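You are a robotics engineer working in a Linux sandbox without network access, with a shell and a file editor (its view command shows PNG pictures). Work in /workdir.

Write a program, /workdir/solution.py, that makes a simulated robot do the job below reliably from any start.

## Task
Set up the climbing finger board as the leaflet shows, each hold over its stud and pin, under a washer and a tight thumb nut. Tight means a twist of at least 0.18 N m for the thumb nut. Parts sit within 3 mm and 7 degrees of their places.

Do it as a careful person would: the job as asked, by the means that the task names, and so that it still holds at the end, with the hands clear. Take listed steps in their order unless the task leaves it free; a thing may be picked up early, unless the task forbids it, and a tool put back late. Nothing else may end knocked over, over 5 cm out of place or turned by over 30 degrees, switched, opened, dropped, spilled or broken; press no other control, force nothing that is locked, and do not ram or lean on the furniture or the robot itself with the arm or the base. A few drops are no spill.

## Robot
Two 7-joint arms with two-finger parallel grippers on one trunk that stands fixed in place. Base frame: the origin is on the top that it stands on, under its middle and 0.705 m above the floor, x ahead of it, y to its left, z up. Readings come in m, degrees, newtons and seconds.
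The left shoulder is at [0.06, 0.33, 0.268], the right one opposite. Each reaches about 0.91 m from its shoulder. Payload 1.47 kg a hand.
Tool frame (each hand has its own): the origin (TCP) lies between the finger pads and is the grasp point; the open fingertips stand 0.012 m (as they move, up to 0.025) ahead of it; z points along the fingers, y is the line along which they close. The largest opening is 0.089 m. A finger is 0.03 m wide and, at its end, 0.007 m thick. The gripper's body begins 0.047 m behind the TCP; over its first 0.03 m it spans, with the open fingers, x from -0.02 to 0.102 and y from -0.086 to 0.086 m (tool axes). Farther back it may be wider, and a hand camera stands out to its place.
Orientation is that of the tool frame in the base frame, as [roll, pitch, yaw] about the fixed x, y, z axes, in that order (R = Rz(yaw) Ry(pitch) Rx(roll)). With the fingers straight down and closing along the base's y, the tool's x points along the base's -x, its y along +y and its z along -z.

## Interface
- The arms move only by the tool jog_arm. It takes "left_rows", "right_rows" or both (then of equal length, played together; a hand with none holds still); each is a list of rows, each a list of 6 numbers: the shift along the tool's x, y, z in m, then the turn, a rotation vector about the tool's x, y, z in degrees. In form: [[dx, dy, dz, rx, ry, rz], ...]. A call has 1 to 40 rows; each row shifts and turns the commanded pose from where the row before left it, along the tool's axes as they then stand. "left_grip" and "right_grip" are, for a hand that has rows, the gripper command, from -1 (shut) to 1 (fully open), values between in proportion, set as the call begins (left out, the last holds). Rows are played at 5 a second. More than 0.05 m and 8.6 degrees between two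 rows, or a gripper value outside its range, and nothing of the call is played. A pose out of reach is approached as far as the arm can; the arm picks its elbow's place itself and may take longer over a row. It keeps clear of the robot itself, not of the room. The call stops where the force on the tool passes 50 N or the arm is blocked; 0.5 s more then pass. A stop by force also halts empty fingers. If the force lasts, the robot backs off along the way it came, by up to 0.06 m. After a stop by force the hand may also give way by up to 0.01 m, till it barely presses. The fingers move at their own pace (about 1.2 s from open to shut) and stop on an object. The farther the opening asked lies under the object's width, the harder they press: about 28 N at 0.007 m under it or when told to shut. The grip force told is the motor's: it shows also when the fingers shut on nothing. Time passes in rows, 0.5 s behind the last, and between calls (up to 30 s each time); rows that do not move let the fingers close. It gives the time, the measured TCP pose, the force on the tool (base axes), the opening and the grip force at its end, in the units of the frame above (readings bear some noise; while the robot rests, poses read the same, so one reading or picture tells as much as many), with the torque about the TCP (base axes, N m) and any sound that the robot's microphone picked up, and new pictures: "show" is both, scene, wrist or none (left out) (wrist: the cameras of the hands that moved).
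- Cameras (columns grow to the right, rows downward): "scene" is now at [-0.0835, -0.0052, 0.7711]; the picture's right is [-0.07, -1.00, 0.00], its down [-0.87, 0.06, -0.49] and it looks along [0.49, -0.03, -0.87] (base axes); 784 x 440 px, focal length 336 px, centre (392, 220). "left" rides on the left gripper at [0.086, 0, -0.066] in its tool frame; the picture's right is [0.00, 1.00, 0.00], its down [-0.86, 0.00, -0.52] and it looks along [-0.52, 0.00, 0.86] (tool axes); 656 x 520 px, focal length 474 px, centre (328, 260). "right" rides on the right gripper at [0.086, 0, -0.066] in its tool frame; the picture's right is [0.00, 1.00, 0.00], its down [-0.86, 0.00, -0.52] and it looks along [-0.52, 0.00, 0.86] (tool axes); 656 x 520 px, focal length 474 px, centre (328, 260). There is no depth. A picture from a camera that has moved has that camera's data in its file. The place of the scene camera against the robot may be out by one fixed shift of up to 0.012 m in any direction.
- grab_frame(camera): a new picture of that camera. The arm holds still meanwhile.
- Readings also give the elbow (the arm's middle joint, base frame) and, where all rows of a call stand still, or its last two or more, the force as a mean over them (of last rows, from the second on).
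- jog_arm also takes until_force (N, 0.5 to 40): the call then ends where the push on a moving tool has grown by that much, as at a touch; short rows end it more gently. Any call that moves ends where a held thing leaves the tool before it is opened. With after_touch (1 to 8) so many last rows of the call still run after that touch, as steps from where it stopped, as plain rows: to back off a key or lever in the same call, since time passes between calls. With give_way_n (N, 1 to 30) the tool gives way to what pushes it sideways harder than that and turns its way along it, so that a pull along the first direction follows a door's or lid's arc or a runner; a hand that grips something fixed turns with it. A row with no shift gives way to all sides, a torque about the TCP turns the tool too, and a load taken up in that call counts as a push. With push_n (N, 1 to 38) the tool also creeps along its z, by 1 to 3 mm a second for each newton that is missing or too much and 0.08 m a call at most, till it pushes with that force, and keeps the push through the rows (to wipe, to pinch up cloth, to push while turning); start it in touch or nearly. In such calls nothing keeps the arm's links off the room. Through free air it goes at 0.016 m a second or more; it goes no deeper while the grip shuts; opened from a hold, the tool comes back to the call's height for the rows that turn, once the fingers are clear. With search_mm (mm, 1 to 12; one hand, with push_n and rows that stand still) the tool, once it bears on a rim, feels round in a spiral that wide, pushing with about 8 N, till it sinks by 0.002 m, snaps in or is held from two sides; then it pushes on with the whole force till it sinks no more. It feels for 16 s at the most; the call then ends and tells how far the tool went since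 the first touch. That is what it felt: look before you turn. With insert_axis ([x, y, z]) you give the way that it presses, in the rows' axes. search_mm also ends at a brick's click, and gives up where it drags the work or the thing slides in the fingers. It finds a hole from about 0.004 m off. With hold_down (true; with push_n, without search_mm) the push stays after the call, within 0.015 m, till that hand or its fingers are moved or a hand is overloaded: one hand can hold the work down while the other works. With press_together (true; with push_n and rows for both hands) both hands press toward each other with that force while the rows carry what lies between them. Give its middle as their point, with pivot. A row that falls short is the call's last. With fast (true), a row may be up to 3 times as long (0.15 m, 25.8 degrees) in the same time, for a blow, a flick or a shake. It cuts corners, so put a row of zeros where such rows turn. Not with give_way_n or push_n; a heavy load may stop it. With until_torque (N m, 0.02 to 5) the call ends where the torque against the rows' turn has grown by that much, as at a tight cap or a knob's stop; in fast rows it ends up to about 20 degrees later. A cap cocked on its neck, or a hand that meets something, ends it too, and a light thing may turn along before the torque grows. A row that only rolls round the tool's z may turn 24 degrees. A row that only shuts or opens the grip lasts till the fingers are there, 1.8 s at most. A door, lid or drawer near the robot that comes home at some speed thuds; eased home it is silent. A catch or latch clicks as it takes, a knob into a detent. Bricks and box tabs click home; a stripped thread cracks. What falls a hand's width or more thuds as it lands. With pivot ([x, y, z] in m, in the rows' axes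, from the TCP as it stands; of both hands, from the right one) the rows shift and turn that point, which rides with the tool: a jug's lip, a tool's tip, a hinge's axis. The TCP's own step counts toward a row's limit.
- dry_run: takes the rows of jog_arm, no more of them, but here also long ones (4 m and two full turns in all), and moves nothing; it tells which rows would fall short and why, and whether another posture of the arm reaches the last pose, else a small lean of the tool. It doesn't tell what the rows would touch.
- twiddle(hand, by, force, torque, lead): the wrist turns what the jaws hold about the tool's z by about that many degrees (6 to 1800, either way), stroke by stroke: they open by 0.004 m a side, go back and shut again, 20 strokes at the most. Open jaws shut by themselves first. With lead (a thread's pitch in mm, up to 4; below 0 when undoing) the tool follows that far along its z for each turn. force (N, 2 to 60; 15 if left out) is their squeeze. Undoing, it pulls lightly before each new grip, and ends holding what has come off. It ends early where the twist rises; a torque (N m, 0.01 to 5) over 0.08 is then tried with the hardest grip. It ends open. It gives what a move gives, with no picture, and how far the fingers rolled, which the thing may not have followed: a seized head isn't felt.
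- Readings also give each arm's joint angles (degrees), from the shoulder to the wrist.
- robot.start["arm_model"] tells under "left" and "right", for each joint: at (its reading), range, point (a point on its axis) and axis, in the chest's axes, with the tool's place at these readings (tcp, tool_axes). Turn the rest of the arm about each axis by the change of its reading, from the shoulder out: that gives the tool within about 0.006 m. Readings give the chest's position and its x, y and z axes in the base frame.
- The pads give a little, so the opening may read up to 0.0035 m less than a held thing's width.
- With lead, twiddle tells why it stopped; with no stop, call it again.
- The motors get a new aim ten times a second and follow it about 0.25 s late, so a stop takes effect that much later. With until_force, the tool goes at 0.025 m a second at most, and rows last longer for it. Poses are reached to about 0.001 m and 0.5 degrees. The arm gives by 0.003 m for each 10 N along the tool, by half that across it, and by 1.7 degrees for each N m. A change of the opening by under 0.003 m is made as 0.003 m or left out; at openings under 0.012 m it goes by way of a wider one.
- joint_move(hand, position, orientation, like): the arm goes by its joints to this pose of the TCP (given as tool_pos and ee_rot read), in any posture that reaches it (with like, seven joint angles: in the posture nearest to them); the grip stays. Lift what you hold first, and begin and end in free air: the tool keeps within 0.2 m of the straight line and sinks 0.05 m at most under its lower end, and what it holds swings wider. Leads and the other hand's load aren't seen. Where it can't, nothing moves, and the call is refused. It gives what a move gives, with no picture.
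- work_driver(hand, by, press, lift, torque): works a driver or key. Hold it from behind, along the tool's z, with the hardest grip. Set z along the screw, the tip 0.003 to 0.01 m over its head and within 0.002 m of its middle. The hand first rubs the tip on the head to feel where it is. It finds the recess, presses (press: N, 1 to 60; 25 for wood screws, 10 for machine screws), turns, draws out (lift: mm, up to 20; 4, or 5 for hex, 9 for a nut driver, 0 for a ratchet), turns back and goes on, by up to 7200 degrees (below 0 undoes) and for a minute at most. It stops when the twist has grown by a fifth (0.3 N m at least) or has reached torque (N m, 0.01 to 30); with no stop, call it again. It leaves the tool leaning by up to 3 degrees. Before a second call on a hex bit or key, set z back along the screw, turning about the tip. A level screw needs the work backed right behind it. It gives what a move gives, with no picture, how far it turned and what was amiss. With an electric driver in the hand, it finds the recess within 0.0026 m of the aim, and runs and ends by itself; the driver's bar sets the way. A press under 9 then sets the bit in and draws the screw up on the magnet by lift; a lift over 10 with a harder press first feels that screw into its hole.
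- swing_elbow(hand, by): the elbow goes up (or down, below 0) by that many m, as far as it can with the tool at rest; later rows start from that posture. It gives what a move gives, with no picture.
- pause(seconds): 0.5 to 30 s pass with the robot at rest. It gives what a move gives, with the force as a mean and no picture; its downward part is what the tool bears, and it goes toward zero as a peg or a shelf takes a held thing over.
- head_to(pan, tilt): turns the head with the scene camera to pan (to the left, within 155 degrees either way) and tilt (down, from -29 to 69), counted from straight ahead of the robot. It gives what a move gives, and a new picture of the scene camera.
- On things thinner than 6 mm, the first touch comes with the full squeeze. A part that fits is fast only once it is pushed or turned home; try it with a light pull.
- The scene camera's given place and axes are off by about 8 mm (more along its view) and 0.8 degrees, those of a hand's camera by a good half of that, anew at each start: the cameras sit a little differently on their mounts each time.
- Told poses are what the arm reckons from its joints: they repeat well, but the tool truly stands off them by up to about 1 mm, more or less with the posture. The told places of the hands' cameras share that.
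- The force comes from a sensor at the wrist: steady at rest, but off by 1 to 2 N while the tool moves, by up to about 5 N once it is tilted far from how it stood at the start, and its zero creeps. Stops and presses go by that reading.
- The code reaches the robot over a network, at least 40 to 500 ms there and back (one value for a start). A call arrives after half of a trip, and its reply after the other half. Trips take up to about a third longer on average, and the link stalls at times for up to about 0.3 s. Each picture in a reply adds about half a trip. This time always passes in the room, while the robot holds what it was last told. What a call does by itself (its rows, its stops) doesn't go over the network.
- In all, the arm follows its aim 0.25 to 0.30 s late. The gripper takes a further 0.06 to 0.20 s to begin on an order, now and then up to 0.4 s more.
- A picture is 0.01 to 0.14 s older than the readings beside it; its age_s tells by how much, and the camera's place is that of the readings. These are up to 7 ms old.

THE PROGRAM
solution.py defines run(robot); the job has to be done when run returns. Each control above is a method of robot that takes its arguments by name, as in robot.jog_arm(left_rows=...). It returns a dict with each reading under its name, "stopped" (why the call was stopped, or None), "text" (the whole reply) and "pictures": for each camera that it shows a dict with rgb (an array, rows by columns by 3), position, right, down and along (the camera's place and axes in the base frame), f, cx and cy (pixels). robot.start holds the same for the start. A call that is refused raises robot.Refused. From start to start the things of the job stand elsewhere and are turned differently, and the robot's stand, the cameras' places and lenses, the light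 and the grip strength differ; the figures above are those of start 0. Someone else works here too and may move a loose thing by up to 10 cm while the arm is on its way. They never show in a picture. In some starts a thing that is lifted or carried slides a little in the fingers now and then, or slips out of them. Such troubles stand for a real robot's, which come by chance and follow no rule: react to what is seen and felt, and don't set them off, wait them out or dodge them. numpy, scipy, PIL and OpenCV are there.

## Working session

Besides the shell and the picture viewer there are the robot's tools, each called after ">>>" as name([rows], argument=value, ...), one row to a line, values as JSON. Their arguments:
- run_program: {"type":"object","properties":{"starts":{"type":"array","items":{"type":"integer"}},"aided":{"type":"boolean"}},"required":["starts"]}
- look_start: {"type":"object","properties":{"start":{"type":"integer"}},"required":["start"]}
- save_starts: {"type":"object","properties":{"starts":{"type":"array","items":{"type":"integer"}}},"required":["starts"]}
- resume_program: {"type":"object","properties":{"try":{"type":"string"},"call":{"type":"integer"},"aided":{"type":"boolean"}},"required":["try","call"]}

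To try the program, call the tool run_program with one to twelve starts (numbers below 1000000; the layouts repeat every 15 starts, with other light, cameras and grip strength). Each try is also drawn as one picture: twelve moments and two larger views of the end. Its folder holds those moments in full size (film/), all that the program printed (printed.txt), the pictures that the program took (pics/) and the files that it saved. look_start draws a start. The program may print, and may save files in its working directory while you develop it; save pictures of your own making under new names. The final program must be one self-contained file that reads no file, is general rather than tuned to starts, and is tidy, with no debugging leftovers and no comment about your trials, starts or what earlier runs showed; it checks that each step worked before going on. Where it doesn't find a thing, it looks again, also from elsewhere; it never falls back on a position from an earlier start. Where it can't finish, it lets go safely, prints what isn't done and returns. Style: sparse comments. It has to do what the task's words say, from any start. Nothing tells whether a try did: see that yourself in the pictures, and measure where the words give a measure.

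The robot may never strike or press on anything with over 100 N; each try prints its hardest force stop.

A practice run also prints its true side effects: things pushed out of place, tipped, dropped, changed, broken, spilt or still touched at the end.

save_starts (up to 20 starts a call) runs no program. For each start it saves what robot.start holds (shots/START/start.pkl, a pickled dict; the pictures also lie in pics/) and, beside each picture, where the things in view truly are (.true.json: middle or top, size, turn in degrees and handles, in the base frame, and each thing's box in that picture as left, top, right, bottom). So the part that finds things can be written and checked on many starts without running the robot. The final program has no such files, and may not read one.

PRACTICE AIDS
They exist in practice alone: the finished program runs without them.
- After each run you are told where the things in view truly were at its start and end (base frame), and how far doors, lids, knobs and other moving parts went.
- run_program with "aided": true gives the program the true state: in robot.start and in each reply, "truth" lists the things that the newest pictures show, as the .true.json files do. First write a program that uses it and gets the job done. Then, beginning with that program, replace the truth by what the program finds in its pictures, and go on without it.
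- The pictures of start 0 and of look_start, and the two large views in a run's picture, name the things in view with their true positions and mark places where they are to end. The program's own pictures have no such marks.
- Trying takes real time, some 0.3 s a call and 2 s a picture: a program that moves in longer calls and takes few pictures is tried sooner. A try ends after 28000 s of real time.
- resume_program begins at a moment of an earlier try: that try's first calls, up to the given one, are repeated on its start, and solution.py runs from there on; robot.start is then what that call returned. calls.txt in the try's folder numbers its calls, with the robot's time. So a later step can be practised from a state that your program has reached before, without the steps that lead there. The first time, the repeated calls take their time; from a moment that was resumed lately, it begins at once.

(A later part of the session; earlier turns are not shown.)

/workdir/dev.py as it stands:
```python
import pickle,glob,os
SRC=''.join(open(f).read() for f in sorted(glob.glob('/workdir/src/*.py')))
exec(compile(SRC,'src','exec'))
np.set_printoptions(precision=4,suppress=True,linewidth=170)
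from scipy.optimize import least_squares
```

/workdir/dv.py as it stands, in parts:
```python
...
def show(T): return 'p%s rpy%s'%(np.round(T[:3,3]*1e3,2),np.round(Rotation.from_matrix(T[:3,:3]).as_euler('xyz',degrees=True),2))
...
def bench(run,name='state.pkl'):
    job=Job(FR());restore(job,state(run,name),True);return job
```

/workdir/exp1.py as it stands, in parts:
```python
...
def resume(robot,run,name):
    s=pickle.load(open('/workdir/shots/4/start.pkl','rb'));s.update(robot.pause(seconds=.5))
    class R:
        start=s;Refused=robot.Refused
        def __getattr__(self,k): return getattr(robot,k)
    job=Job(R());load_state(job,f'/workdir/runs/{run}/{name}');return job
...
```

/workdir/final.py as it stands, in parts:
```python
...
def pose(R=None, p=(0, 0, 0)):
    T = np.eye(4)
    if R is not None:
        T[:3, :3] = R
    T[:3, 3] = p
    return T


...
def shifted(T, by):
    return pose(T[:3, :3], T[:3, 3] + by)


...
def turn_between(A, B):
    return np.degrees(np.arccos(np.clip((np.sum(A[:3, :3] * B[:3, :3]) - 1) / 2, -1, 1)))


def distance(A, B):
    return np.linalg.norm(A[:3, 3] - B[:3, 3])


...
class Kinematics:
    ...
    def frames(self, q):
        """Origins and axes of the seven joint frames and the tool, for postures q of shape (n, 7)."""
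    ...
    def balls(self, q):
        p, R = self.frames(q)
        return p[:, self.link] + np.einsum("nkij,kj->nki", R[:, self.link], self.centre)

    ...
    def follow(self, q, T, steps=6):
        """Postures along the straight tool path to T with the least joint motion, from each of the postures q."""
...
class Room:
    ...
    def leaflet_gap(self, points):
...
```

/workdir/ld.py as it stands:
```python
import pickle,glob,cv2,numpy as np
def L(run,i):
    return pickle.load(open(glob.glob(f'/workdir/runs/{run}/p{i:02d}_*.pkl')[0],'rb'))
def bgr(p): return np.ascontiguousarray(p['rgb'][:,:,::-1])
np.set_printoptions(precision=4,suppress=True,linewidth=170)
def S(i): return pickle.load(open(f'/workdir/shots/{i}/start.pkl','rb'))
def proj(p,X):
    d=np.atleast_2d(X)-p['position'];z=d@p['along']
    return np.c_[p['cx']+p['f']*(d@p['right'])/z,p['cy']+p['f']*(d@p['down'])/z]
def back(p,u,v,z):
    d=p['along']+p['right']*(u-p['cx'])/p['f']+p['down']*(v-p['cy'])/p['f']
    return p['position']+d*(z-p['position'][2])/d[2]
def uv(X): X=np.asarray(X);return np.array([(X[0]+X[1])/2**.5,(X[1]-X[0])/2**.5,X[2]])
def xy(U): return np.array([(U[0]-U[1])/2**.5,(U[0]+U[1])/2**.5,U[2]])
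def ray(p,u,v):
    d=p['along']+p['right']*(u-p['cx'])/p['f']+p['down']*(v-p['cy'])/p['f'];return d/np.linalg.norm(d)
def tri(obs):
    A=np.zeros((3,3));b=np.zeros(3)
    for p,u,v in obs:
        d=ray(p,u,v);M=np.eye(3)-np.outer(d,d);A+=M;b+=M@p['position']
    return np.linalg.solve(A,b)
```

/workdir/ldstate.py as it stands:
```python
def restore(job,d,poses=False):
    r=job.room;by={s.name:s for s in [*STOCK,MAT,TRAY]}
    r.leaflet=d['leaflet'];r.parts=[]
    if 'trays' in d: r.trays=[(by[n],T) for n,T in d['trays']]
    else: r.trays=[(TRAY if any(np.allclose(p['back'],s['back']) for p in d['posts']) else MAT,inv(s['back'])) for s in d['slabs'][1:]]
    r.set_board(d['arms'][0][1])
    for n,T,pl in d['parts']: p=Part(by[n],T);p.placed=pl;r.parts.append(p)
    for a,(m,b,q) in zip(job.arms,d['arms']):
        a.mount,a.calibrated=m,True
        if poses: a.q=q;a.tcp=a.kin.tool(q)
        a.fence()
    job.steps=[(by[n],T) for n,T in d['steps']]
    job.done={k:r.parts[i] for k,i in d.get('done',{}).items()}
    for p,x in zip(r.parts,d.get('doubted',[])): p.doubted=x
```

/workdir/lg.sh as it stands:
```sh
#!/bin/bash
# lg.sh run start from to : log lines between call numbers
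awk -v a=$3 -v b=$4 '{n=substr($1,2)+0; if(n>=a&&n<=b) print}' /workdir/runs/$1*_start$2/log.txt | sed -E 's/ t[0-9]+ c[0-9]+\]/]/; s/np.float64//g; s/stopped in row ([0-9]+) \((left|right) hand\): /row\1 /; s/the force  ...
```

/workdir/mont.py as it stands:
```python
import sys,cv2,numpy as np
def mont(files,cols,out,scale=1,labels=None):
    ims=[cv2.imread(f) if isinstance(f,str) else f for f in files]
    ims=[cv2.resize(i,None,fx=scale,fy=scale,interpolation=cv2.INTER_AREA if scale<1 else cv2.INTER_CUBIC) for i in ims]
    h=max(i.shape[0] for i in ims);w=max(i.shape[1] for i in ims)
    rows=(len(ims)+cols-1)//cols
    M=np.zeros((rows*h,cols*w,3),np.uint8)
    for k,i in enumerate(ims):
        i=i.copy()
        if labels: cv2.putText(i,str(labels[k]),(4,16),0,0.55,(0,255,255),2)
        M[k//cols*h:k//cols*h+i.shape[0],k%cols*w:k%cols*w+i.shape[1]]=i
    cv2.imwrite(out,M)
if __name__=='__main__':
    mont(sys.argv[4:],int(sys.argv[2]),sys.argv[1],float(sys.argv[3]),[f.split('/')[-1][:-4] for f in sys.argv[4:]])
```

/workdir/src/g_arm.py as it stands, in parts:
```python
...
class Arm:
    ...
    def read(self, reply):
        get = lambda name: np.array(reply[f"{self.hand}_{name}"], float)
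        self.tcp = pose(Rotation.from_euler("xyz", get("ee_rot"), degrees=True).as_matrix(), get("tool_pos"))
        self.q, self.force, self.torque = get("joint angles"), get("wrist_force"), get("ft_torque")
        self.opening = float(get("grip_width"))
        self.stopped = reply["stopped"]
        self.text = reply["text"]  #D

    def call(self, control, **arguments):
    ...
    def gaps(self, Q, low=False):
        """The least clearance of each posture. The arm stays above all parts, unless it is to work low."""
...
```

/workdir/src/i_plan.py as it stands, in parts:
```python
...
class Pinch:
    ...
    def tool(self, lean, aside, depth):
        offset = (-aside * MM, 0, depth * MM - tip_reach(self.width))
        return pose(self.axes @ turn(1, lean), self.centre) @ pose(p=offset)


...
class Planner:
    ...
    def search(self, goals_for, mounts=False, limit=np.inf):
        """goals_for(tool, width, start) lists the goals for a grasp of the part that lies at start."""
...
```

```bash
cd /workdir; ./lg.sh 024 64 574 600 220; ./lg.sh 024 41 574 592 220; cat hook.py
```

```text
[574 p113] hemmed [ 172.8 -59. -150.6 63. -17.5 46. -32.3] gap 35.8 z 85.4
[575 p113] hemmed [ 173.4 -60.5 -150.9 61.5 -17.8 46.7 -31.7] gap 29.9 z 75.1
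[576 p113] hemmed [ 172.2 -62.3 -148.4 61.1 -21.8 46.9 -30.5] gap 19.7 z 63.0
[577 p114] track thumb nut p[793.1 173.5 14.8] r[95.4 72.2 47.6] sc 0.86 h 0.86 seen 1.00 last 0.84 moved 0.2 turn 1.8
[578 p114] left swing_elbow {'by': 0.03} | None | left hand out of reach, approached as far as the arm can: row 1 hardest press of base, trunk or arm so far: 67 N stops so far: 1 F [0.4 0.7 0.3] z63.3
[579 p114] hemmed [ 175.7 -60.1 -154.9 62.6 -15.9 44.6 -32.1] gap 36.4 z 63.5
[580 p114] hemmed [ 174.6 -61.2 -152.7 62.6 -19.5 44.4 -30.4] gap 29.1 z 57.5
[581 p114] hemmed [ 174.5 -61.8 -152.7 62.6 -19.8 43.8 -30.5] gap 26.6 z 50.4
[582 p114] hemmed [ 173.4 -63.2 -150.3 62.2 -23. 43.9 -29.1] gap 18.0 z 44.8
[583 p114] hemmed [ 173.4 -63.9 -150.4 62. -23.3 43.4 -29.1] gap 15.1 z 38.4
[584 p114] hemmed [ 171.9 -65.7 -147.3 61.1 -26.7 44.2 -28.2] gap 4.7 z 32.0
[585 p114] closed 28.8 of 28.4 F [0.3 0.6 0.4] p[-0.7 -0.2 0.0] r[-0.3 -0.0 0.0]
[586 p114] left swing_elbow {'by': 0.03} | None | left hand out of reach, approached as far as the arm can: row 1 hardest press of base, trunk or arm so far: 67 N stops so far: 1 F [0.2 0.5 0.4] z31.6
[587 p114] hemmed [ 174. -63.7 -151.5 61.7 -21.2 43.7 -30.4] gap 17.2 z 37.6
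[588 p114] hemmed [ 172.7 -63.8 -149. 61.8 -24.1 44.6 -29. ] gap 14.1 z 43.2
[589 p114] left swing_elbow {'by': 0.03} | None | left hand out of reach, approached as far as the arm can: row 1 hardest press of base, trunk or arm so far: 67 N stops so far: 1 F [0.4 0.6 0.4] z44.4
[590 p114] hemmed [ 172.5 -63.2 -148.7 61.9 -24.1 45.1 -28.9] gap 16.2 z 49.3
[591 p114] left swing_elbow {'by': 0.03} | None | left hand out of reach, approached as far as the arm can: row 1 hardest press of base, trunk or arm so far: 67 N stops so far: 1 F [0.5 0.5 0.1] z48.9
[592 p114] hemmed [ 174.3 -61.4 -152.3 62.2 -19.3 45. -31. ] gap 27.4 z 56.9
[593 p114] hemmed [ 173. -61.5 -149.5 62.1 -22.3 46.1 -29.4] gap 24.5 z 63.5
[593 p114] lifted [ 0.1 -0.1 -0.5]
[594 p114] hemmed [ 172.8 -60.6 -149.1 62.1 -22.3 47. -29.3] gap 28.4 z 73.4
[595 p114] hemmed [ 171. -60.8 -145.5 61.7 -25.9 48.7 -27.7] gap 24.4 z 84.1
[596 p114] left swing_elbow {'by': 0.03} | None | left hand out of reach, approached as far as the arm can: row 1 hardest press of base, trunk or arm so far: 67 N stops so far: 1 F [0.2 0.4 0.4] z84.1
[597 p114] hemmed [ 173.5 -58.6 -150.3 61.6 -20. 48.8 -30.2] gap 38.7 z 93.8
[598 p114] hemmed [ 173.4 -57.8 -149.8 61.4 -20. 49.8 -30.1] gap 42.2 z 104.5
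[599 p114] hemmed [ 172. -58.1 -146.8 60.6 -22.8 51.6 -28.9] gap 38.5 z 113.7
[600 p114] hemmed [ 171. -58.4 -143.8 59.3 -25.6 53.6 -27.7] gap 35.3 z 125.0
[574 p112] hemmed [ 174.1 -59.4 -158.9 68.2 -2.8 28.8 147.1] gap 39.1 z 61.8
[575 p112] hemmed [ 173.2 -61. -157.3 67.7 -5.7 28.1 148.4] gap 29.5 z 51.3
[576 p113] track thumb nut p[824.0 196.0 0.6] r[-0.0 -0.0 69.5] sc 0.79 h 0.92 seen 1.00 last 0.74 moved 0.9 turn 0.5
[577 p113] hemmed [ 173.4 -60.8 -157.9 68.2 -5.6 27.5 149.5] gap 31.2 z 50.2
[578 p113] hemmed [ 171.6 -62. -155. 68.3 -10.6 27. 152.2] gap 22.4 z 44.8
[579 p113] left swing_elbow {'by': 0.03} | None | left hand out of reach, approached as far as the arm can: row 1 F [-0.6 0.8 -1.2] z44.7
[580 p113] hemmed [ 175. -61.7 -160. 67.8 -2.4 26.6 147.5] gap 30.1 z 38.3
[581 p113] hemmed [ 174.7 -62.5 -159.6 68. -2.6 25.7 146.8] gap 26.2 z 30.5
[582 p113] closed 29.1 of 28.4 F [-0.5 0.7 -0.6] p[1.0 0.0 0.7] r[0.0 0.0 0.0]
[583 p113] hemmed [ 172.9 -62.3 -157. 68.2 -7.1 26.4 149.6] gap 22.8 z 37.2
[584 p113] hemmed [ 172.7 -61.7 -156.8 68.3 -7. 26.9 149.6] gap 25.4 z 43.1
[585 p113] left swing_elbow {'by': 0.03} | None | left hand out of reach, approached as far as the arm can: row 1 F [-0.3 0.8 -1. ] z43.0
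[586 p113] hemmed [ 171.1 -61.5 -154.5 68.5 -10.7 27.6 151.8] gap 23.6 z 49.8
[586 p113] lifted [ 0.3 0.4 -0.2]
[587 p113] left swing_elbow {'by': 0.03} | None | left hand out of reach, approached as far as the arm can: row 1 F [-0.6 1. -1.4] z49.9
[588 p113] hemmed [ 175. -58.9 -160.6 69. -0.6 28.1 146.5] gap 43.3 z 59.5
[589 p113] hemmed [ 173.6 -58.3 -158.4 69.1 -3.9 28.9 148.6] gap 43.6 z 70.3
[590 p113] hemmed [ 173.4 -57.2 -158.2 69.3 -3.9 29.8 148.9] gap 48.8 z 80.6
[591 p113] hemmed [ 171.3 -56.9 -155. 69.2 -8.1 31. 151.3] gap 46.7 z 91.5
[592 p113] hemmed [ 171.3 -56.1 -154.8 68.8 -8.1 32.1 151.6] gap 50.4 z 101.9
# development hooks: log calls, save pictures and state
import time as _t
_LOG=open('log.txt','w',buffering=1);_N=[0];_T0=_t.process_time();_CALLS=[0];_NOW=[0]
def note(*a): print(f'[{_CALLS[0]} p{_N[0]} t{_NOW[0]:.0f} c{_t.process_time()-_T0:.0f}]',*a,file=_LOG)
def show(T): return 'p%s r%s'%(' '.join('%.1f'%x for x in T[:3,3]*1e3).join('[]'),' '.join('%.1f'%x for x in Rotation.from_matrix(T[:3,:3]).as_euler('xyz',degrees=True)).join('[]'))
np.set_printoptions(precision=2,suppress=True,linewidth=200)
def _look(self):
    r=self.robot.grab_frame(camera=self.hand);p=r['pictures'][self.hand];_CALLS[0]+=1
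    d=dict(p,opening=self.opening,hand=self.hand,mount=self.mount,board=self.room.board,calibrated=self.calibrated,placed=[x.placed for x in self.room.parts],q=self.q,tcp=self.tcp,truth=r.get('truth'),load=self.load and self.load.shape.name,grip=self.grip,parts=[(x.shape.name,x.pose) for x in self.room.parts])
    d['rgb']=cv2.imencode('.png',p['rgb'])[1]
    pickle.dump(d,open(f'p{_N[0]:03d}.pkl','wb'));v=View(p,self);v.n=_N[0];_N[0]+=1
    return v
Arm.look=_look
_read=Arm.read
def read(self,reply): _read(self,reply);_NOW[0]=reply['time_s']
Arm.read=read
_call=Arm.call
def call(self,control,**a):
    try: reply=_call(self,control,**a);_CALLS[0]+=1
    except Refusal as e: note('REFUSED',e);raise
    except Trouble as e: _CALLS[0]+=1;note('SLIP',control,self.stopped,self.opening,show(self.tcp));raise
    if control=='twiddle':
        if 'fingers rolled' not in reply:
            import re;note('KEYS',list(reply));reply['fingers rolled']=float(re.search(r'fingers rolled: (\S+)',reply['text']).group(1))
    extra=' '.join(l for l in self.text.splitlines() if not l.startswith(('left_','right_','time_s','chest','head pan')))
    if self.stopped or control not in('jog_arm','joint_move') or any(w in extra for w in('leant','heard','sound','short','touch')):
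        note('  ',self.hand,control,{k:v for k,v in a.items() if 'rows' not in k and k not in('like','hand','position','orientation')},'|',str(self.stopped)[:100],'|',extra.replace(str(self.stopped),'~')[:200],'F',self.force,'z%.1f'%(self.tcp[2,3]*1e3))
    return reply
Arm.call=call
def save_state(job,name='state.pkl'):
    r=job.room
    pickle.dump(dict(leaflet=r.leaflet,board=r.board,trays=[(s.name,T) for s,T in r.trays],parts=[(p.shape.name,p.pose,p.placed) for p in r.parts],
      arms=[(a.mount,r.board,a.q) for a in job.arms],steps=[(s.name,T) for s,T in job.steps or []],calls=_CALLS[0],done={k:r.parts.index(p) for k,p in getattr(job,'done',{}).items()},doubted=[p.doubted for p in r.parts]),open(name,'wb'))
exec(open('/workdir/ldstate.py').read())
def load_state(job,name):
    d=pickle.load(open(name,'rb'));restore(job,d);_CALLS[0]=d['calls'];return d
```

```bash
cd /workdir; cat > u5.py <<'EOF'
from dv import *
import dv,re
np.set_printoptions(precision=1,suppress=True,linewidth=200)
j=bench('024_start64');kin=j.arms[1].kin
out=[]
for d in sorted(glob.glob('runs/024_*')):
    jj=bench(d[5:]);last=None
    for l in open(d+'/log.txt').read().splitlines():
        m=re.search(r'hemmed \[([^\]]*)\]',l)
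        if m:
            c=int(l.split()[0][1:]);q=np.array(m.group(1).split(),float)
            if last and last[0]==c-1 and q[0]>160:
                A,B=kin.tool(last[1]),kin.tool(q);p=kin.follow(last[1][None],B)[0,-1]
                g=lambda q:(jj.room.leaflet_gap(kin.balls(q[None])[0])-kin.radius)[np.isin(kin.link,(2,3))].min()*1e3
                out.append((d[9:],c,last[1][0],(B[2,3]-A[2,3])*1e3,distance(A,B)*1e3,turn_between(A,B),p[0]-last[1][0],q[0]-last[1][0],g(q)-g(p),q[5]))
            last=c,q
o=np.array([x[2:] for x in out]);print(len(o))
print(np.percentile(o[:,6],[0,1,5,25,50,75,95,100]))
for x in out[:150]:
    if x[2]>168: print(x[0],x[1],'q1 %.1f dz %.1f d %.1f turn %.2f pred %.2f real %.2f dgap %.1f q6 %.0f'%x[2:])
EOF
python u5.py | head -90
```

```text
511
[-8.5 -8.1 -7.5 -5.5 -0.5 -0.3 -0.1  4. ]
start31 251 q1 170.8 dz -11.1 d 11.1 turn 0.54 pred -0.18 real -1.40 dgap -6.0 q6 72
start31 252 q1 169.4 dz -11.0 d 11.0 turn 0.09 pred 0.00 real -1.10 dgap -5.7 q6 71
start31 255 q1 175.0 dz -11.5 d 11.5 turn 0.09 pred -0.12 real -1.60 dgap -6.2 q6 66
start31 256 q1 173.4 dz -11.7 d 11.8 turn 0.72 pred -0.08 real -0.20 dgap -0.5 q6 64
start31 259 q1 171.9 dz -6.7 d 7.1 turn 0.21 pred 0.05 real 0.00 dgap -0.2 q6 65
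start31 264 q1 172.3 dz 7.7 d 7.9 turn 0.22 pred 0.05 real 0.00 dgap -0.2 q6 65
start31 265 q1 172.3 dz 9.3 d 9.4 turn 0.11 pred -0.09 real -1.70 dgap -7.5 q6 67
start31 266 q1 170.6 dz 12.1 d 12.2 turn 0.08 pred 0.09 real 0.00 dgap -0.4 q6 68
start31 267 q1 170.6 dz 11.3 d 11.4 turn 0.12 pred -0.11 real -1.70 dgap -7.9 q6 71
start31 268 q1 168.9 dz 11.4 d 11.7 turn 0.11 pred 0.09 real 0.00 dgap -0.5 q6 72
start31 269 q1 168.9 dz 11.0 d 11.0 turn 0.10 pred 0.19 real 0.10 dgap -0.5 q6 73
start31 270 q1 169.0 dz 10.6 d 10.9 turn 0.09 pred -0.14 real -0.20 dgap -0.3 q6 74
start31 294 q1 174.7 dz -8.2 d 8.3 turn 0.21 pred 0.00 real -1.80 dgap -6.1 q6 50
start31 297 q1 172.0 dz -4.3 d 4.6 turn 0.24 pred 0.04 real 0.00 dgap -0.1 q6 50
start31 298 q1 172.0 dz -9.2 d 9.5 turn 0.61 pred 0.37 real -1.70 dgap -8.0 q6 51
start31 301 q1 170.2 dz 7.5 d 7.6 turn 0.17 pred -0.05 real -1.60 dgap -6.3 q6 53
start31 302 q1 168.6 dz 9.1 d 9.2 turn 0.14 pred -0.08 real -0.20 dgap -0.5 q6 54
start31 303 q1 168.4 dz 12.6 d 12.6 turn 0.15 pred -0.19 real -2.00 dgap -7.8 q6 56
start31 334 q1 169.6 dz -6.4 d 6.6 turn 0.76 pred -0.06 real -1.80 dgap -6.1 q6 58
start33 267 q1 170.7 dz -10.7 d 10.7 turn 0.12 pred -0.25 real -1.70 dgap -7.2 q6 72
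start33 268 q1 169.0 dz -10.9 d 10.9 turn 0.10 pred -0.05 real -0.10 dgap -0.3 q6 71
start33 271 q1 172.1 dz -10.0 d 10.0 turn 0.18 pred -0.04 real -1.70 dgap -7.8 q6 67
start33 278 q1 175.4 dz -5.6 d 5.7 turn 0.50 pred -0.42 real -2.40 dgap -8.5 q6 63
start33 281 q1 173.0 dz 5.9 d 6.1 turn 0.09 pred -0.22 real -1.70 dgap -6.8 q6 65
start33 282 q1 171.3 dz 11.4 d 11.4 turn 0.07 pred -0.11 real -0.20 dgap -0.4 q6 67
start33 283 q1 171.1 dz 11.5 d 11.5 turn 0.11 pred 0.08 real -1.60 dgap -8.1 q6 69
start33 284 q1 169.5 dz 10.8 d 10.8 turn 0.08 pred 0.01 real -0.10 dgap -0.5 q6 70
start33 285 q1 169.4 dz 10.9 d 10.9 turn 0.11 pred -0.00 real -0.10 dgap -0.5 q6 71
start33 286 q1 169.3 dz 12.1 d 12.1 turn 0.11 pred 0.29 real 0.20 dgap -0.4 q6 73
start33 287 q1 169.5 dz 10.9 d 11.1 turn 0.53 pred -0.52 real -0.60 dgap -0.4 q6 73
start33 314 q1 170.2 dz -9.1 d 9.1 turn 0.53 pred 0.43 real 0.30 dgap -0.5 q6 51
start33 317 q1 168.7 dz -5.9 d 5.9 turn 0.09 pred 0.14 real 0.10 dgap -0.1 q6 51
start33 318 q1 168.8 dz -4.9 d 5.1 turn 0.06 pred 0.02 real -1.30 dgap -5.2 q6 51
start33 323 q1 168.6 dz 5.5 d 5.6 turn 0.04 pred -0.17 real -1.50 dgap -5.3 q6 51
start33 351 q1 168.4 dz -10.8 d 11.0 turn 0.42 pred -0.20 real -1.70 dgap -6.4 q6 53
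start33 355 q1 175.1 dz -9.2 d 9.2 turn 0.12 pred 0.00 real -1.60 dgap -5.5 q6 45
start33 356 q1 173.5 dz -11.0 d 11.1 turn 0.49 pred -0.16 real -0.30 dgap -0.5 q6 44
start33 359 q1 172.1 dz -5.3 d 5.3 turn 0.06 pred 0.07 real -1.40 dgap -5.7 q6 45
start33 360 q1 170.7 dz -4.8 d 5.0 turn 0.15 pred 0.02 real 0.00 dgap -0.1 q6 45
start33 361 q1 170.7 dz -5.6 d 5.6 turn 0.27 pred 0.23 real -0.80 dgap -4.2 q6 45
start33 366 q1 170.8 dz 5.4 d 5.7 turn 0.13 pred -0.01 real -1.50 dgap -6.1 q6 47
start33 367 q1 169.3 dz 11.5 d 11.5 turn 0.04 pred -0.19 real -0.30 dgap -0.5 q6 48
start33 368 q1 169.0 dz 10.4 d 10.4 turn 0.06 pred -0.12 real -1.50 dgap -5.9 q6 50
start36 234 q1 170.1 dz -11.3 d 11.3 turn 0.11 pred -0.06 real -1.60 dgap -7.8 q6 72
start36 237 q1 171.1 dz -11.0 d 11.0 turn 0.07 pred 0.03 real -1.20 dgap -5.9 q6 69
start36 240 q1 172.6 dz -10.1 d 10.1 turn 0.57 pred -0.12 real -1.40 dgap -5.9 q6 66
start36 245 q1 173.8 dz -7.2 d 7.3 turn 0.07 pred -0.07 real -1.60 dgap -6.8 q6 64
start36 248 q1 171.1 dz 5.6 d 5.7 turn 0.09 pred -0.11 real -1.10 dgap -4.8 q6 66
start36 251 q1 172.5 dz 11.8 d 11.9 turn 0.14 pred 0.06 real -1.20 dgap -5.7 q6 68
start36 252 q1 171.3 dz 12.0 d 12.1 turn 0.06 pred -0.10 real -0.20 dgap -0.4 q6 69
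start36 253 q1 171.1 dz 9.9 d 9.9 turn 0.09 pred 0.00 real -1.50 dgap -7.1 q6 71
start36 254 q1 169.6 dz 12.6 d 12.6 turn 0.09 pred 0.07 real 0.00 dgap -0.4 q6 72
start36 255 q1 169.6 dz 11.2 d 11.2 turn 0.13 pred 0.41 real 0.30 dgap -0.5 q6 74
start36 278 q1 171.7 dz -9.2 d 9.3 turn 0.43 pred -0.14 real -1.40 dgap -4.4 q6 50
start36 281 q1 168.7 dz -5.8 d 5.8 turn 0.09 pred 0.14 real 0.10 dgap -0.1 q6 50
start36 282 q1 168.8 dz -3.3 d 3.8 turn 0.11 pred -0.06 real -1.30 dgap -4.9 q6 50
start36 324 q1 170.1 dz -9.6 d 9.7 turn 0.14 pred 0.39 real -1.00 dgap -5.0 q6 47
```

```bash
cd /workdir; cat >> u5.py <<'EOF'
print('----')
def null(q):
    p,R=kin.frames(q[None]);axes=np.stack([R[:, i, :, 1] if i % 2 else kin.sense * R[:, i, :, 2] for i in range(7)], 1)
    J=np.concatenate([np.cross(axes, p[:, 7:] - p[:, :7]), axes], 2)[0];return np.linalg.svd(J)[0][:,-1]
res=[]
for d in sorted(glob.glob('runs/024_*')):
    last=None
    for l in open(d+'/log.txt').read().splitlines():
        m=re.search(r'hemmed \[([^\]]*)\]',l)
        if m:
            c=int(l.split()[0][1:]);q=np.array(m.group(1).split(),float)
            if last and last[0]==c-1:
                p=kin.follow(last[1][None],kin.tool(q))[0,-1];n=null(q);n*=np.sign(n[0]);s=(q-p)@n
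                e=(kin.frames(q[None])[0][0,3]-kin.frames(p[None])[0][0,3])*1e3
                res.append((abs(s),d[9:],c,q,s,q-p,np.linalg.norm(e)))
            last=c,q
print(np.histogram([r[0] for r in res],np.arange(0,12,.5))[0])
for r in sorted([r for r in res if r[0]>1.5],key=lambda r:abs(r[3][5]))[::4]: print(r[1],r[2],r[3],'s %.1f'%r[4],r[5],'elbow %.1f'%r[6])
EOF
python u5.py | sed -n '/----/,$p'
```

```text
----
[492   4   6   3   1   8  17  25  37  44  32  24   5   0   0   0   0   0   0   0   0   0   0]
start65 521 [ 174.1  -65.2 -169.3   72.1  -24.4   -6.3    8.7] s 13.3 [ 1.2  0.5 -0.4  1.4  9.8 -0.7 -8.7] elbow 6.3
start62 524 [ 169.1  -58.5 -153.9   76.2  -62.9   20.1   16.2] s -5.2 [-1.8 -0.8  2.9 -0.4 -3.4  1.4  1.4] elbow 6.9
start62 466 [ 165.2  -55.7 -146.3   84.1  -35.7   21.4   -4.4] s -5.7 [-1.7 -1.   2.4 -0.4 -4.   0.9  2.4] elbow 7.4
start62 528 [ 163.9  -56.7 -144.7   77.7  -67.7   26.    16.8] s -3.0 [-1.  -0.6  1.8 -0.2 -1.8  0.9  0.6] elbow 4.3
start41 575 [ 173.2  -61.  -157.3   67.7   -5.7   28.1  148.4] s -3.0 [-0.9 -0.3  1.4 -0.  -2.2  0.1  1.2] elbow 3.5
start41 591 [ 171.3  -56.9 -155.    69.2   -8.1   31.   151.3] s -6.1 [-1.9 -0.7  3.  -0.1 -4.3  0.2  2.3] elbow 7.1
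start62 337 [ 171.1  -57.1 -160.5   69.   -17.2   36.9   -5.7] s -4.3 [-1.4 -0.4  2.3 -0.1 -2.9  0.4  1.5] elbow 5.2
start36 537 [ 173.2  -61.5 -153.4   66.8  -20.2   38.2  -25.4] s -4.8 [-1.5 -0.7  2.5 -0.2 -3.4  0.5  1.6] elbow 5.8
start65 340 [ 172.   -57.2 -159.8   68.6  -29.9   38.9   24.9] s -4.1 [-1.4 -0.5  2.3 -0.2 -2.7  0.6  1.3] elbow 5.0
start38 324 [ 170.1  -58.1 -156.5   68.1  -33.8   40.1   26.9] s -4.0 [-1.3 -0.5  2.3 -0.2 -2.6  0.7  1.2] elbow 4.9
start36 533 [ 172.2  -59.7 -151.4   66.8  -21.6   40.8  -23.7] s -3.8 [-1.2 -0.6  2.1 -0.1 -2.6  0.4  1.2] elbow 4.7
start62 347 [ 163.5  -57.4 -147.3   68.1  -32.1   42.7    3.2] s -5.6 [-1.8 -1.   3.2 -0.3 -3.7  0.9  1.7] elbow 7.0
start62 332 [ 164.2  -56.1 -148.5   67.8  -29.4   43.8    1.1] s -4.6 [-1.5 -0.8  2.6 -0.2 -3.   0.7  1.3] elbow 5.7
start64 580 [ 174.6  -61.2 -152.7   62.6  -19.5   44.4  -30.4] s -3.6 [-1.1 -0.5  2.  -0.1 -2.5  0.4  1.1] elbow 4.2
start36 546 [ 168.8  -57.5 -145.6   66.7  -26.1   44.9  -22.1] s -5.7 [-1.7 -1.   3.2 -0.2 -3.7  0.7  1.7] elbow 7.0
start33 361 [ 169.9  -59.8 -152.5   67.8  -47.    45.4   54.3] s -3.1 [-1.  -0.5  1.9 -0.2 -2.   0.7  0.7] elbow 3.9
start65 335 [ 164.6  -56.8 -146.2   67.2  -40.9   46.3   27.3] s -4.5 [-1.4 -0.8  2.7 -0.2 -2.9  0.9  1.1] elbow 5.7
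start64 575 [ 173.4  -60.5 -150.9   61.5  -17.8   46.7  -31.7] s 2.0 [ 0.6  0.3 -1.2  0.1  1.4 -0.2 -0.6] elbow 2.3
start36 324 [ 169.1  -55.5 -148.8   82.8 -101.    47.3  110. ] s -3.2 [-1.4 -0.6  2.2  0.1 -1.3  1.2 -0.2] elbow 5.4
start65 350 [ 164.7  -58.3 -144.9   66.4  -45.6   47.8   36.1] s -5.9 [-1.8 -1.1  3.6 -0.3 -3.7  1.3  1.4] elbow 7.3
start64 495 [ 172.   -61.  -142.1   69.1  -43.7   48.5    3.4] s -5.5 [-1.7 -1.2  3.2 -0.3 -3.5  1.2  1.4] elbow 7.3
start36 524 [ 168.4  -59.3 -142.    64.   -32.4   49.1  -18.4] s -4.1 [-1.2 -0.8  2.4 -0.2 -2.7  0.7  1.1] elbow 5.0
start36 282 [ 167.5  -57.7 -149.3   70.   -28.5   49.9   -8.1] s -3.7 [-1.2 -0.6  2.2 -0.2 -2.3  0.6  1.1] elbow 4.9
start38 288 [ 166.4  -58.9 -146.8   70.1  -32.9   50.2    0.6] s -5.5 [-1.8 -1.   3.2 -0.3 -3.5  1.   1.5] elbow 7.4
start33 318 [ 167.5  -58.1 -149.2   69.3  -26.9   50.7  -16.9] s -4.0 [-1.3 -0.7  2.3 -0.2 -2.5  0.6  1.2] elbow 5.2
start33 323 [ 167.1  -58.  -148.7   68.8  -26.4   51.4  -17.9] s -4.0 [-1.3 -0.7  2.3 -0.2 -2.5  0.6  1.2] elbow 5.2
start41 308 [ 170.4  -55.9 -152.4   68.2  -25.8   51.7    0. ] s -4.1 [-1.4 -0.6  2.5 -0.2 -2.6  0.6  1.2] elbow 5.2
start64 500 [ 171.2  -58.5 -139.7   68.5  -43.    52.3    2.8] s -5.7 [-1.7 -1.3  3.4 -0.3 -3.6  1.3  1.4] elbow 7.5
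start65 304 [ 166.   -56.6 -145.3   70.2  -34.3   52.8    9.6] s -3.8 [-1.3 -0.7  2.3 -0.2 -2.4  0.7  1. ] elbow 5.1
start62 304 [ 168.8  -58.5 -150.2   65.7  -23.4   53.4  -26.3] s -4.3 [-1.4 -0.7  2.6 -0.2 -2.7  0.5  1.2] elbow 5.3
start65 305 [ 164.6  -56.7 -142.3   69.5  -36.5   54.8   10.4] s -4.3 [-1.4 -0.9  2.6 -0.2 -2.6  0.8  1.1] elbow 5.7
start62 305 [ 167.4  -58.7 -147.3   65.   -25.9   55.3  -25.3] s -4.4 [-1.4 -0.8  2.7 -0.2 -2.8  0.6  1.2] elbow 5.5
start65 306 [ 163.3  -56.7 -139.8   69.3  -38.3   56.4   11.1] s -3.5 [-1.1 -0.8  2.2 -0.2 -2.2  0.7  0.9] elbow 4.8
start62 410 [ 164.6  -52.3 -151.    77.4  -27.1   57.1   21.9] s -3.2 [-1.2 -0.6  1.9 -0.1 -1.9  0.5  0.9] elbow 4.7
start41 304 [ 164.9  -56.2 -141.7   66.7  -34.5   57.7    4. ] s -3.6 [-1.1 -0.8  2.2 -0.2 -2.2  0.7  0.9] elbow 4.7
start62 307 [ 165.7  -58.  -143.5   64.1  -28.7   58.3  -24.1] s -4.8 [-1.5 -0.9  3.  -0.2 -3.   0.7  1.3] elbow 6.0
start38 211 [ 171.5  -54.6 -143.    77.   -34.6   59.7   15. ] s -3.3 [-1.2 -0.7  2.  -0.2 -2.   0.7  0.9] elbow 5.1
start62 290 [ 166.3  -57.4 -144.1   62.8  -26.9   60.   -28.2] s -4.8 [-1.5 -0.9  3.  -0.2 -3.   0.7  1.3] elbow 5.8
start36 245 [ 172.2  -59.9 -146.    65.2  -32.6   63.9   19.9] s -4.7 [-1.5 -0.9  3.  -0.2 -2.9  0.8  1.2] elbow 6.1
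start33 281 [ 171.3  -59.3 -144.    65.1  -33.4   65.4    8.2] s -4.7 [-1.5 -0.9  3.  -0.2 -2.8  0.8  1.1] elbow 6.1
start62 253 [ 173.6  -57.2 -148.1   64.8  -29.2   65.5   -0.5] s -4.7 [-1.6 -0.8  3.  -0.2 -2.8  0.7  1.2] elbow 6.0
start36 248 [ 170.   -60.2 -141.6   64.9  -36.1   66.1   21.3] s -3.3 [-1.  -0.7  2.1 -0.2 -2.   0.6  0.8] elbow 4.2
start33 271 [ 170.4  -59.2 -141.6   64.3  -35.2   67.3    9.6] s -5.4 [-1.7 -1.1  3.4 -0.2 -3.3  1.   1.3] elbow 6.9
start64 259 [ 170.3  -59.5 -141.2   64.1  -35.7   67.6    7.8] s -5.0 [-1.5 -1.1  3.2 -0.2 -3.   1.   1.2] elbow 6.4
start33 283 [ 169.5  -58.9 -139.6   64.   -36.2   68.9    9.1] s -5.6 [-1.7 -1.2  3.6 -0.3 -3.4  1.1  1.3] elbow 7.2
start62 264 [ 169.5  -59.6 -138.7   63.2  -37.5   69.7    8.1] s -4.6 [-1.3 -1.   3.  -0.2 -2.8  0.9  1. ] elbow 5.8
start31 252 [ 168.3  -59.4 -136.1   63.   -39.3   71.3  -11.5] s -3.9 [-1.1 -0.9  2.5 -0.2 -2.4  0.8  0.9] elbow 5.0
start62 249 [ 169.4  -57.9 -138.2   62.4  -36.4   71.7    2.1] s -4.8 [-1.4 -1.1  3.1 -0.2 -2.8  0.9  1.1] elbow 5.9
start41 260 [ 168.9  -58.2 -137.1   62.4  -37.5   72.2    6. ] s -5.2 [-1.5 -1.2  3.4 -0.2 -3.1  1.   1.2] elbow 6.5
start64 548 [ 173.4  -68.6 -114.3   58.1  -90.9   81.1    1.6] s 2.8 [ 0.4  0.9 -1.8 -0.   1.7 -0.9  0. ] elbow 3.3
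```

```bash
cd /workdir; cat exp1.py; cat devsol.py; cat ldstate.py; sed -n '506,516p' runs/024_start65/calls.txt; grep -n "STEP 13" runs/024_start65/log.txt
```

```text
exec(open('/workdir/dev.py').read());exec(open('/workdir/hook.py').read())
def resume(robot,run,name):
    s=pickle.load(open('/workdir/shots/4/start.pkl','rb'));s.update(robot.pause(seconds=.5))
    class R:
        start=s;Refused=robot.Refused
        def __getattr__(self,k): return getattr(robot,k)
    job=Job(R());load_state(job,f'/workdir/runs/{run}/{name}');return job
def run(robot):
    job=resume(robot,'022_start47','state13.pkl');arm=job.arms[1]
    np.set_printoptions(precision=1,suppress=True,linewidth=200)
    def say(t): print('%-28s'%t,arm.q,'gap %.1f'%(arm.gaps(arm.q[None],True)[0]*1e3),show(arm.tcp),'t%.1f'%_NOW[0],'LEANT'*('leant' in arm.text),arm.stopped or '')
    say('start');T0=arm.tcp
    arm.play([shifted(T0,UP*.02)]);say('up 20');T1=arm.tcp
    for n in (1,3,5): arm.play([],rest=n);say(f'rest {n}')
    arm.call('swing_elbow',hand='left',by=.03);say('swing');print(arm.text[-400:])
    arm.play([],rest=1);say('rest 1')
    arm.play([],rest=5);say('rest 5')
    arm.play([],rest=1,opening=.02);say('close')
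    arm.play([],rest=1,opening=.042);say('open')
    for step,uf in ((.02,None),(.003,None),(.02,6),(.003,6)):
        o={'until_force':uf} if uf else {}
        arm.call('swing_elbow',hand='left',by=.03);say('swing')
        arm.play([shifted(T1,-UP*.012)],step=step,**o);say(f'down {step} {uf}')
        arm.play([T1],step=step,**o);say(f'up {step} {uf}')
    def jm(T,q1):
        Q=arm.kin.postures(T,np.arange(-171,172,.25));Q=Q[np.abs(Q-arm.q).max(1)<30];q=Q[np.abs(Q[:,0]-q1).argmin()]
        try: arm.call('joint_move',hand='left',position=T[:3,3].tolist(),orientation=Rotation.from_matrix(T[:3,:3]).as_euler('xyz',degrees=True).tolist(),like=q.tolist());say(f'jm {q1}');print('   want',q,show(T))
        except Refusal as e: print('refused',q1,e)
    for q1 in (174.5,173.5,172,174): jm(T1,q1)
    for dz in (.01,.02,.03,.04): jm(shifted(T1,-UP*dz),174)
    arm.play([],rest=1,opening=.035);say('close')
    arm.play([],rest=1,opening=.042);say('open')
    jm(T1,174)
exec(open('/workdir/dev.py').read());exec(open('/workdir/hook.py').read())
_run=run
def run(robot):
    _run(robot)
def restore(job,d,poses=False):
    r=job.room;by={s.name:s for s in [*STOCK,MAT,TRAY]}
    r.leaflet=d['leaflet'];r.parts=[]
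    if 'trays' in d: r.trays=[(by[n],T) for n,T in d['trays']]
    else: r.trays=[(TRAY if any(np.allclose(p['back'],s['back']) for p in d['posts']) else MAT,inv(s['back'])) for s in d['slabs'][1:]]
    r.set_board(d['arms'][0][1])
    for n,T,pl in d['parts']: p=Part(by[n],T);p.placed=pl;r.parts.append(p)
    for a,(m,b,q) in zip(job.arms,d['arms']):
        a.mount,a.calibrated=m,True
        if poses: a.q=q;a.tcp=a.kin.tool(q)
        a.fence()
    job.steps=[(by[n],T) for n,T in d['steps']]
    job.done={k:r.parts[i] for k,i in d.get('done',{}).items()}
    for p,x in zip(r.parts,d.get('doubted',[])): p.doubted=x
506 1316.9 s grab_frame
507 1317.8 s jog_arm
508 1318.0 s grab_frame
509 1322.2 s jog_arm
510 1327.2 s jog_arm
511 1329.2 s joint_move
512 1331.9 s joint_move
513 1332.0 s grab_frame
514 1334.7 s jog_arm
515 1335.9 s jog_arm
516 1337.0 s jog_arm
352:[508 p106 t1318 c75] STEP 13
```

```bash
cd /workdir; cat > exp2.py <<'EOF'
exec(open('/workdir/exp1.py').read().split('def run(')[0])
def run(robot):
    job=resume(robot,'024_start65','state13.pkl');arm=job.arms[1]
    np.set_printoptions(precision=1,suppress=True,linewidth=200)
    def say(t): print('%-12s'%t,arm.q,'g%.1f'%(arm.gaps(arm.q[None],True)[0]*1e3),show(arm.tcp),'LEANT'*('leant' in arm.text),(arm.stopped or '')[:30])
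    def row(w,r=(0,0,0),**o):
        arm.call('jog_arm',left_rows=[[*(arm.tcp[:3,:3].T@np.array(w)*MM),*r]],**o);say(f'{w[2]} {r if any(r) else ""}')
    say('start')
    for dz in (-12,-12,-12,-12,-8,8,-8,8,-8,8,-8,24,-24,24,-24,12): row((0,0,dz),until_force=6)
    for r in (.5,-.5,-.5,.5,1,-1): row((0,0,0),(r,0,0))
    for r in (1,-1): row((0,0,0),(0,0,r))
    for by in (.002,.005,.03): arm.call('swing_elbow',hand='left',by=by);say(f'swing {by}')
    row((0,0,-10),until_force=6);row((0,0,10),until_force=6)
    row((0,0,50))
    T=pose(Rotation.from_euler('xyz',(180,-22,-48.5),degrees=True).as_matrix(),(.7958,.1702,.125))
    arm.go(T,[shifted(T,-UP*.05)]);say('second')
    for k in range(8):
        for by in (.03,.001,.001): arm.call('swing_elbow',hand='left',by=by);say(f'swing {by}')
        for dz in ((-6,6) if k%2 else (-.5,)): row((0,0,dz),until_force=6)
EOF
cp exp2.py solution.py
```

```text
(no output)
```

>>> resume_program(try="024_start65", call=513)

```text
start 65: the program ran to its end; ended at 1048 s after 69 calls; force stops 0; side effects: none; picture: runs/025_start65/film.png
truly, at the start (base frame, m): thick washer middle [0.683, 0.148, 0.018], turned 45.0 degrees; blue climbing hold middle [0.185, -0.277, 0.02], turned -38.0 degrees; thick washer middle [0.724, 0.19, 0.018], turned 45.0 degrees; thick washer middle [0.765, 0.231, 0.018], turned 45.0 degrees; green climbing hold middle [0.313, -0.28, 0.02], turned 105.0 degrees; thick washer middle [0.806, 0.272, 0.018], turned 45.0 degrees; dark finger rung middle [0.175, -0.069, 0.019], turned 45.0 degrees; pale finger rung middle [0.072, -0.116, 0.016], turned -126.0 degrees; climbing peg middle [0.71, 0.413, 0.044], turned -41.0 degrees; climbing peg middle [0.556, 0.357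, 0.044], turned 27.0 degrees; climbing peg middle [0.635, 0.441, 0.044], turned 4.0 degrees; thumb nut middle [0.666, 0.331, 0.017], turned -85.0 degrees; thumb nut middle [0.632, 0.365, 0.017], turned 39.0 degrees; thumb nut middle [0.782, 0.361, 0.01], turned -132.0 degrees; thumb nut middle [0.878, 0.268, 0.008], turned -150.0 degrees; finger board leaflet middle [0.239, 0.27, 0.133], turned 45.0 degrees
truly, at the end (base frame, m): red climbing hold middle [0.296, 0.054, 0.037], turned 43.0 degrees; blue climbing hold middle [0.458, 0.199, 0.037], turned 131.0 degrees; yellow climbing hold middle [0.382, -0.026, 0.037], turned -47.0 degrees; thick washer middle [0.377, -0.031, 0.05], turned 54.0 degrees; green climbing hold middle [0.538, 0.124, 0.037], turned -137.0 degrees; dark finger rung middle [0.365, 0.144, 0.036], turned 43.0 degrees; pale finger rung middle [0.401, 0.106, 0.033], turned -136.0 degrees; thumb nut middle [0.656, 0.024, 0.008], turned -105.0 degrees; thumb nut middle [0.878, 0.268, 0.008], turned -150.0 degrees; fixings board middle [0.656, 0.298, 0.012], turned 45.0 degrees; teal gym shorts middle [0.964, 0.498, 0.035], its own corners (two of the hem, then the upper outer ends) [[0.937, 0.539, 0.001], [0.858, 0.453, 0.001], [0.927, 0.366, 0.005], [1.048, 0.455, 0.002]], the middle of its top edge [0.924, 0.428, 0.001], 18% lying open; finger board middle [0.419, 0.087, 0.033], turned 43.0 degrees
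truly, parts that move: coffee mill crank turns from 0 (shut) to 360 (open) degrees: 0 at the start, 0 to 0 on the way, 0 at the end; coffee mill drawer slides from 0 (shut) to 75 (open) mm: 0 at the start, 0 to 0 on the way, 0 at the end
001  [ 172.6  -55.9 -151.1   61.9  -12.    49.2  -35.5] g36.4 p[796.0 170.7 124.2] r[179.9 -22.0 -48.3]  
swing 0.001  [ 172.6  -55.9 -151.1   61.9  -12.    49.2  -35.5] g36.4 p[796.0 170.7 124.2] r[179.9 -22.0 -48.3]  
-6           [ 172.5  -56.3 -151.    62.3  -12.3   48.5  -35.5] g35.9 p[796.3 171.0 118.2] r[179.9 -22.0 -48.3]  
6            [ 170.8  -56.8 -147.7   61.9  -15.7   49.6  -33.8] g36.7 p[795.8 170.7 124.1] r[179.9 -21.9 -48.3]  
swing 0.03   [ 175.2  -54.7 -156.    62.3   -6.6   48.7  -38. ] g36.0 p[795.8 170.7 124.0] r[179.9 -22.0 -48.3]  
swing 0.001  [ 175.2  -54.7 -156.    62.3   -6.6   48.7  -37.9] g36.0 p[795.7 170.7 124.1] r[179.9 -22.0 -48.3]  
swing 0.001  [ 175.2  -54.7 -156.    62.3   -6.6   48.7  -37.9] g36.0 p[795.8 170.7 124.1] r[179.9 -22.0 -48.3]  
-0.5         [ 175.2  -54.7 -156.    62.3   -6.6   48.7  -37.9] g36.0 p[795.7 170.7 124.1] r[179.9 -22.0 -48.3]  
swing 0.03   [ 175.2  -54.7 -156.    62.3   -6.6   48.7  -37.9] g36.0 p[795.7 170.7 124.1] r[179.9 -22.0 -48.3]  
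swing 0.001  [ 175.2  -54.7 -156.    62.3   -6.6   48.7  -37.9] g36.0 p[795.7 170.7 124.1] r[179.9 -22.0 -48.3]  
swing 0.001  [ 175.2  -54.7 -156.    62.3   -6.6   48.7  -37.9] g36.0 p[795.7 170.7 124.1] r[179.9 -22.0 -48.3]  
-6           [ 173.7  -55.8 -153.2   62.4   -9.9   48.2  -36.6] g35.6 p[796.0 170.3 117.7] r[179.9 -22.0 -48.3]  
6            [ 173.6  -55.4 -153.    62.2   -9.9   48.9  -36.4] g36.3 p[795.7 170.2 123.7] r[179.9 -22.0 -48.3]  
swing 0.03   [ 173.6  -55.4 -153.    62.2   -9.9   48.9  -36.4] g36.3 p[795.6 170.2 123.5] r[179.9 -22.0 -48.3]  
swing 0.001  [ 173.6  -55.4 -153.    62.2   -9.9   48.9  -36.4] g36.3 p[795.7 170.1 123.5] r[179.9 -22.0 -48.3]  
swing 0.001  [ 173.6  -55.4 -153.    62.2   -9.9   48.9  -36.4] g36.3 p[795.7 170.1 123.5] r[179.9 -22.0 -48.3]  
-0.5         [ 172.3  -56.  -150.6   62.1  -12.6   49.1  -35.2] g36.5 p[795.7 170.4 123.4] r[179.9 -22.0 -48.3]  
swing 0.03   [ 172.3  -56.  -150.6   62.1  -12.5   49.1  -35.2] g36.5 p[795.7 170.2 123.5] r[179.9 -22.0 -48.3]  
swing 0.001  [ 172.3  -56.  -150.6   62.1  -12.5   49.1  -35.2] g36.5 p[795.7 170.2 123.5] r[179.9 -22.0 -48.3]  
swing 0.001  [ 172.3  -56.  -150.6   62.1  -12.5   49.1  -35.2] g36.5 p[795.7 170.2 123.5] r[179.9 -22.0 -48.3]  
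-6           [ 170.8  -57.2 -147.8   62.2  -15.9   48.8  -33.8] g36.2 p[796.0 170.1 117.8] r[180.0 -22.0 -48.3]  
6            [ 170.7  -56.8 -147.6   62.   -15.9   49.5  -33.8] g36.8 p[795.9 170.4 123.3] r[179.9 -22.0 -48.3]
```

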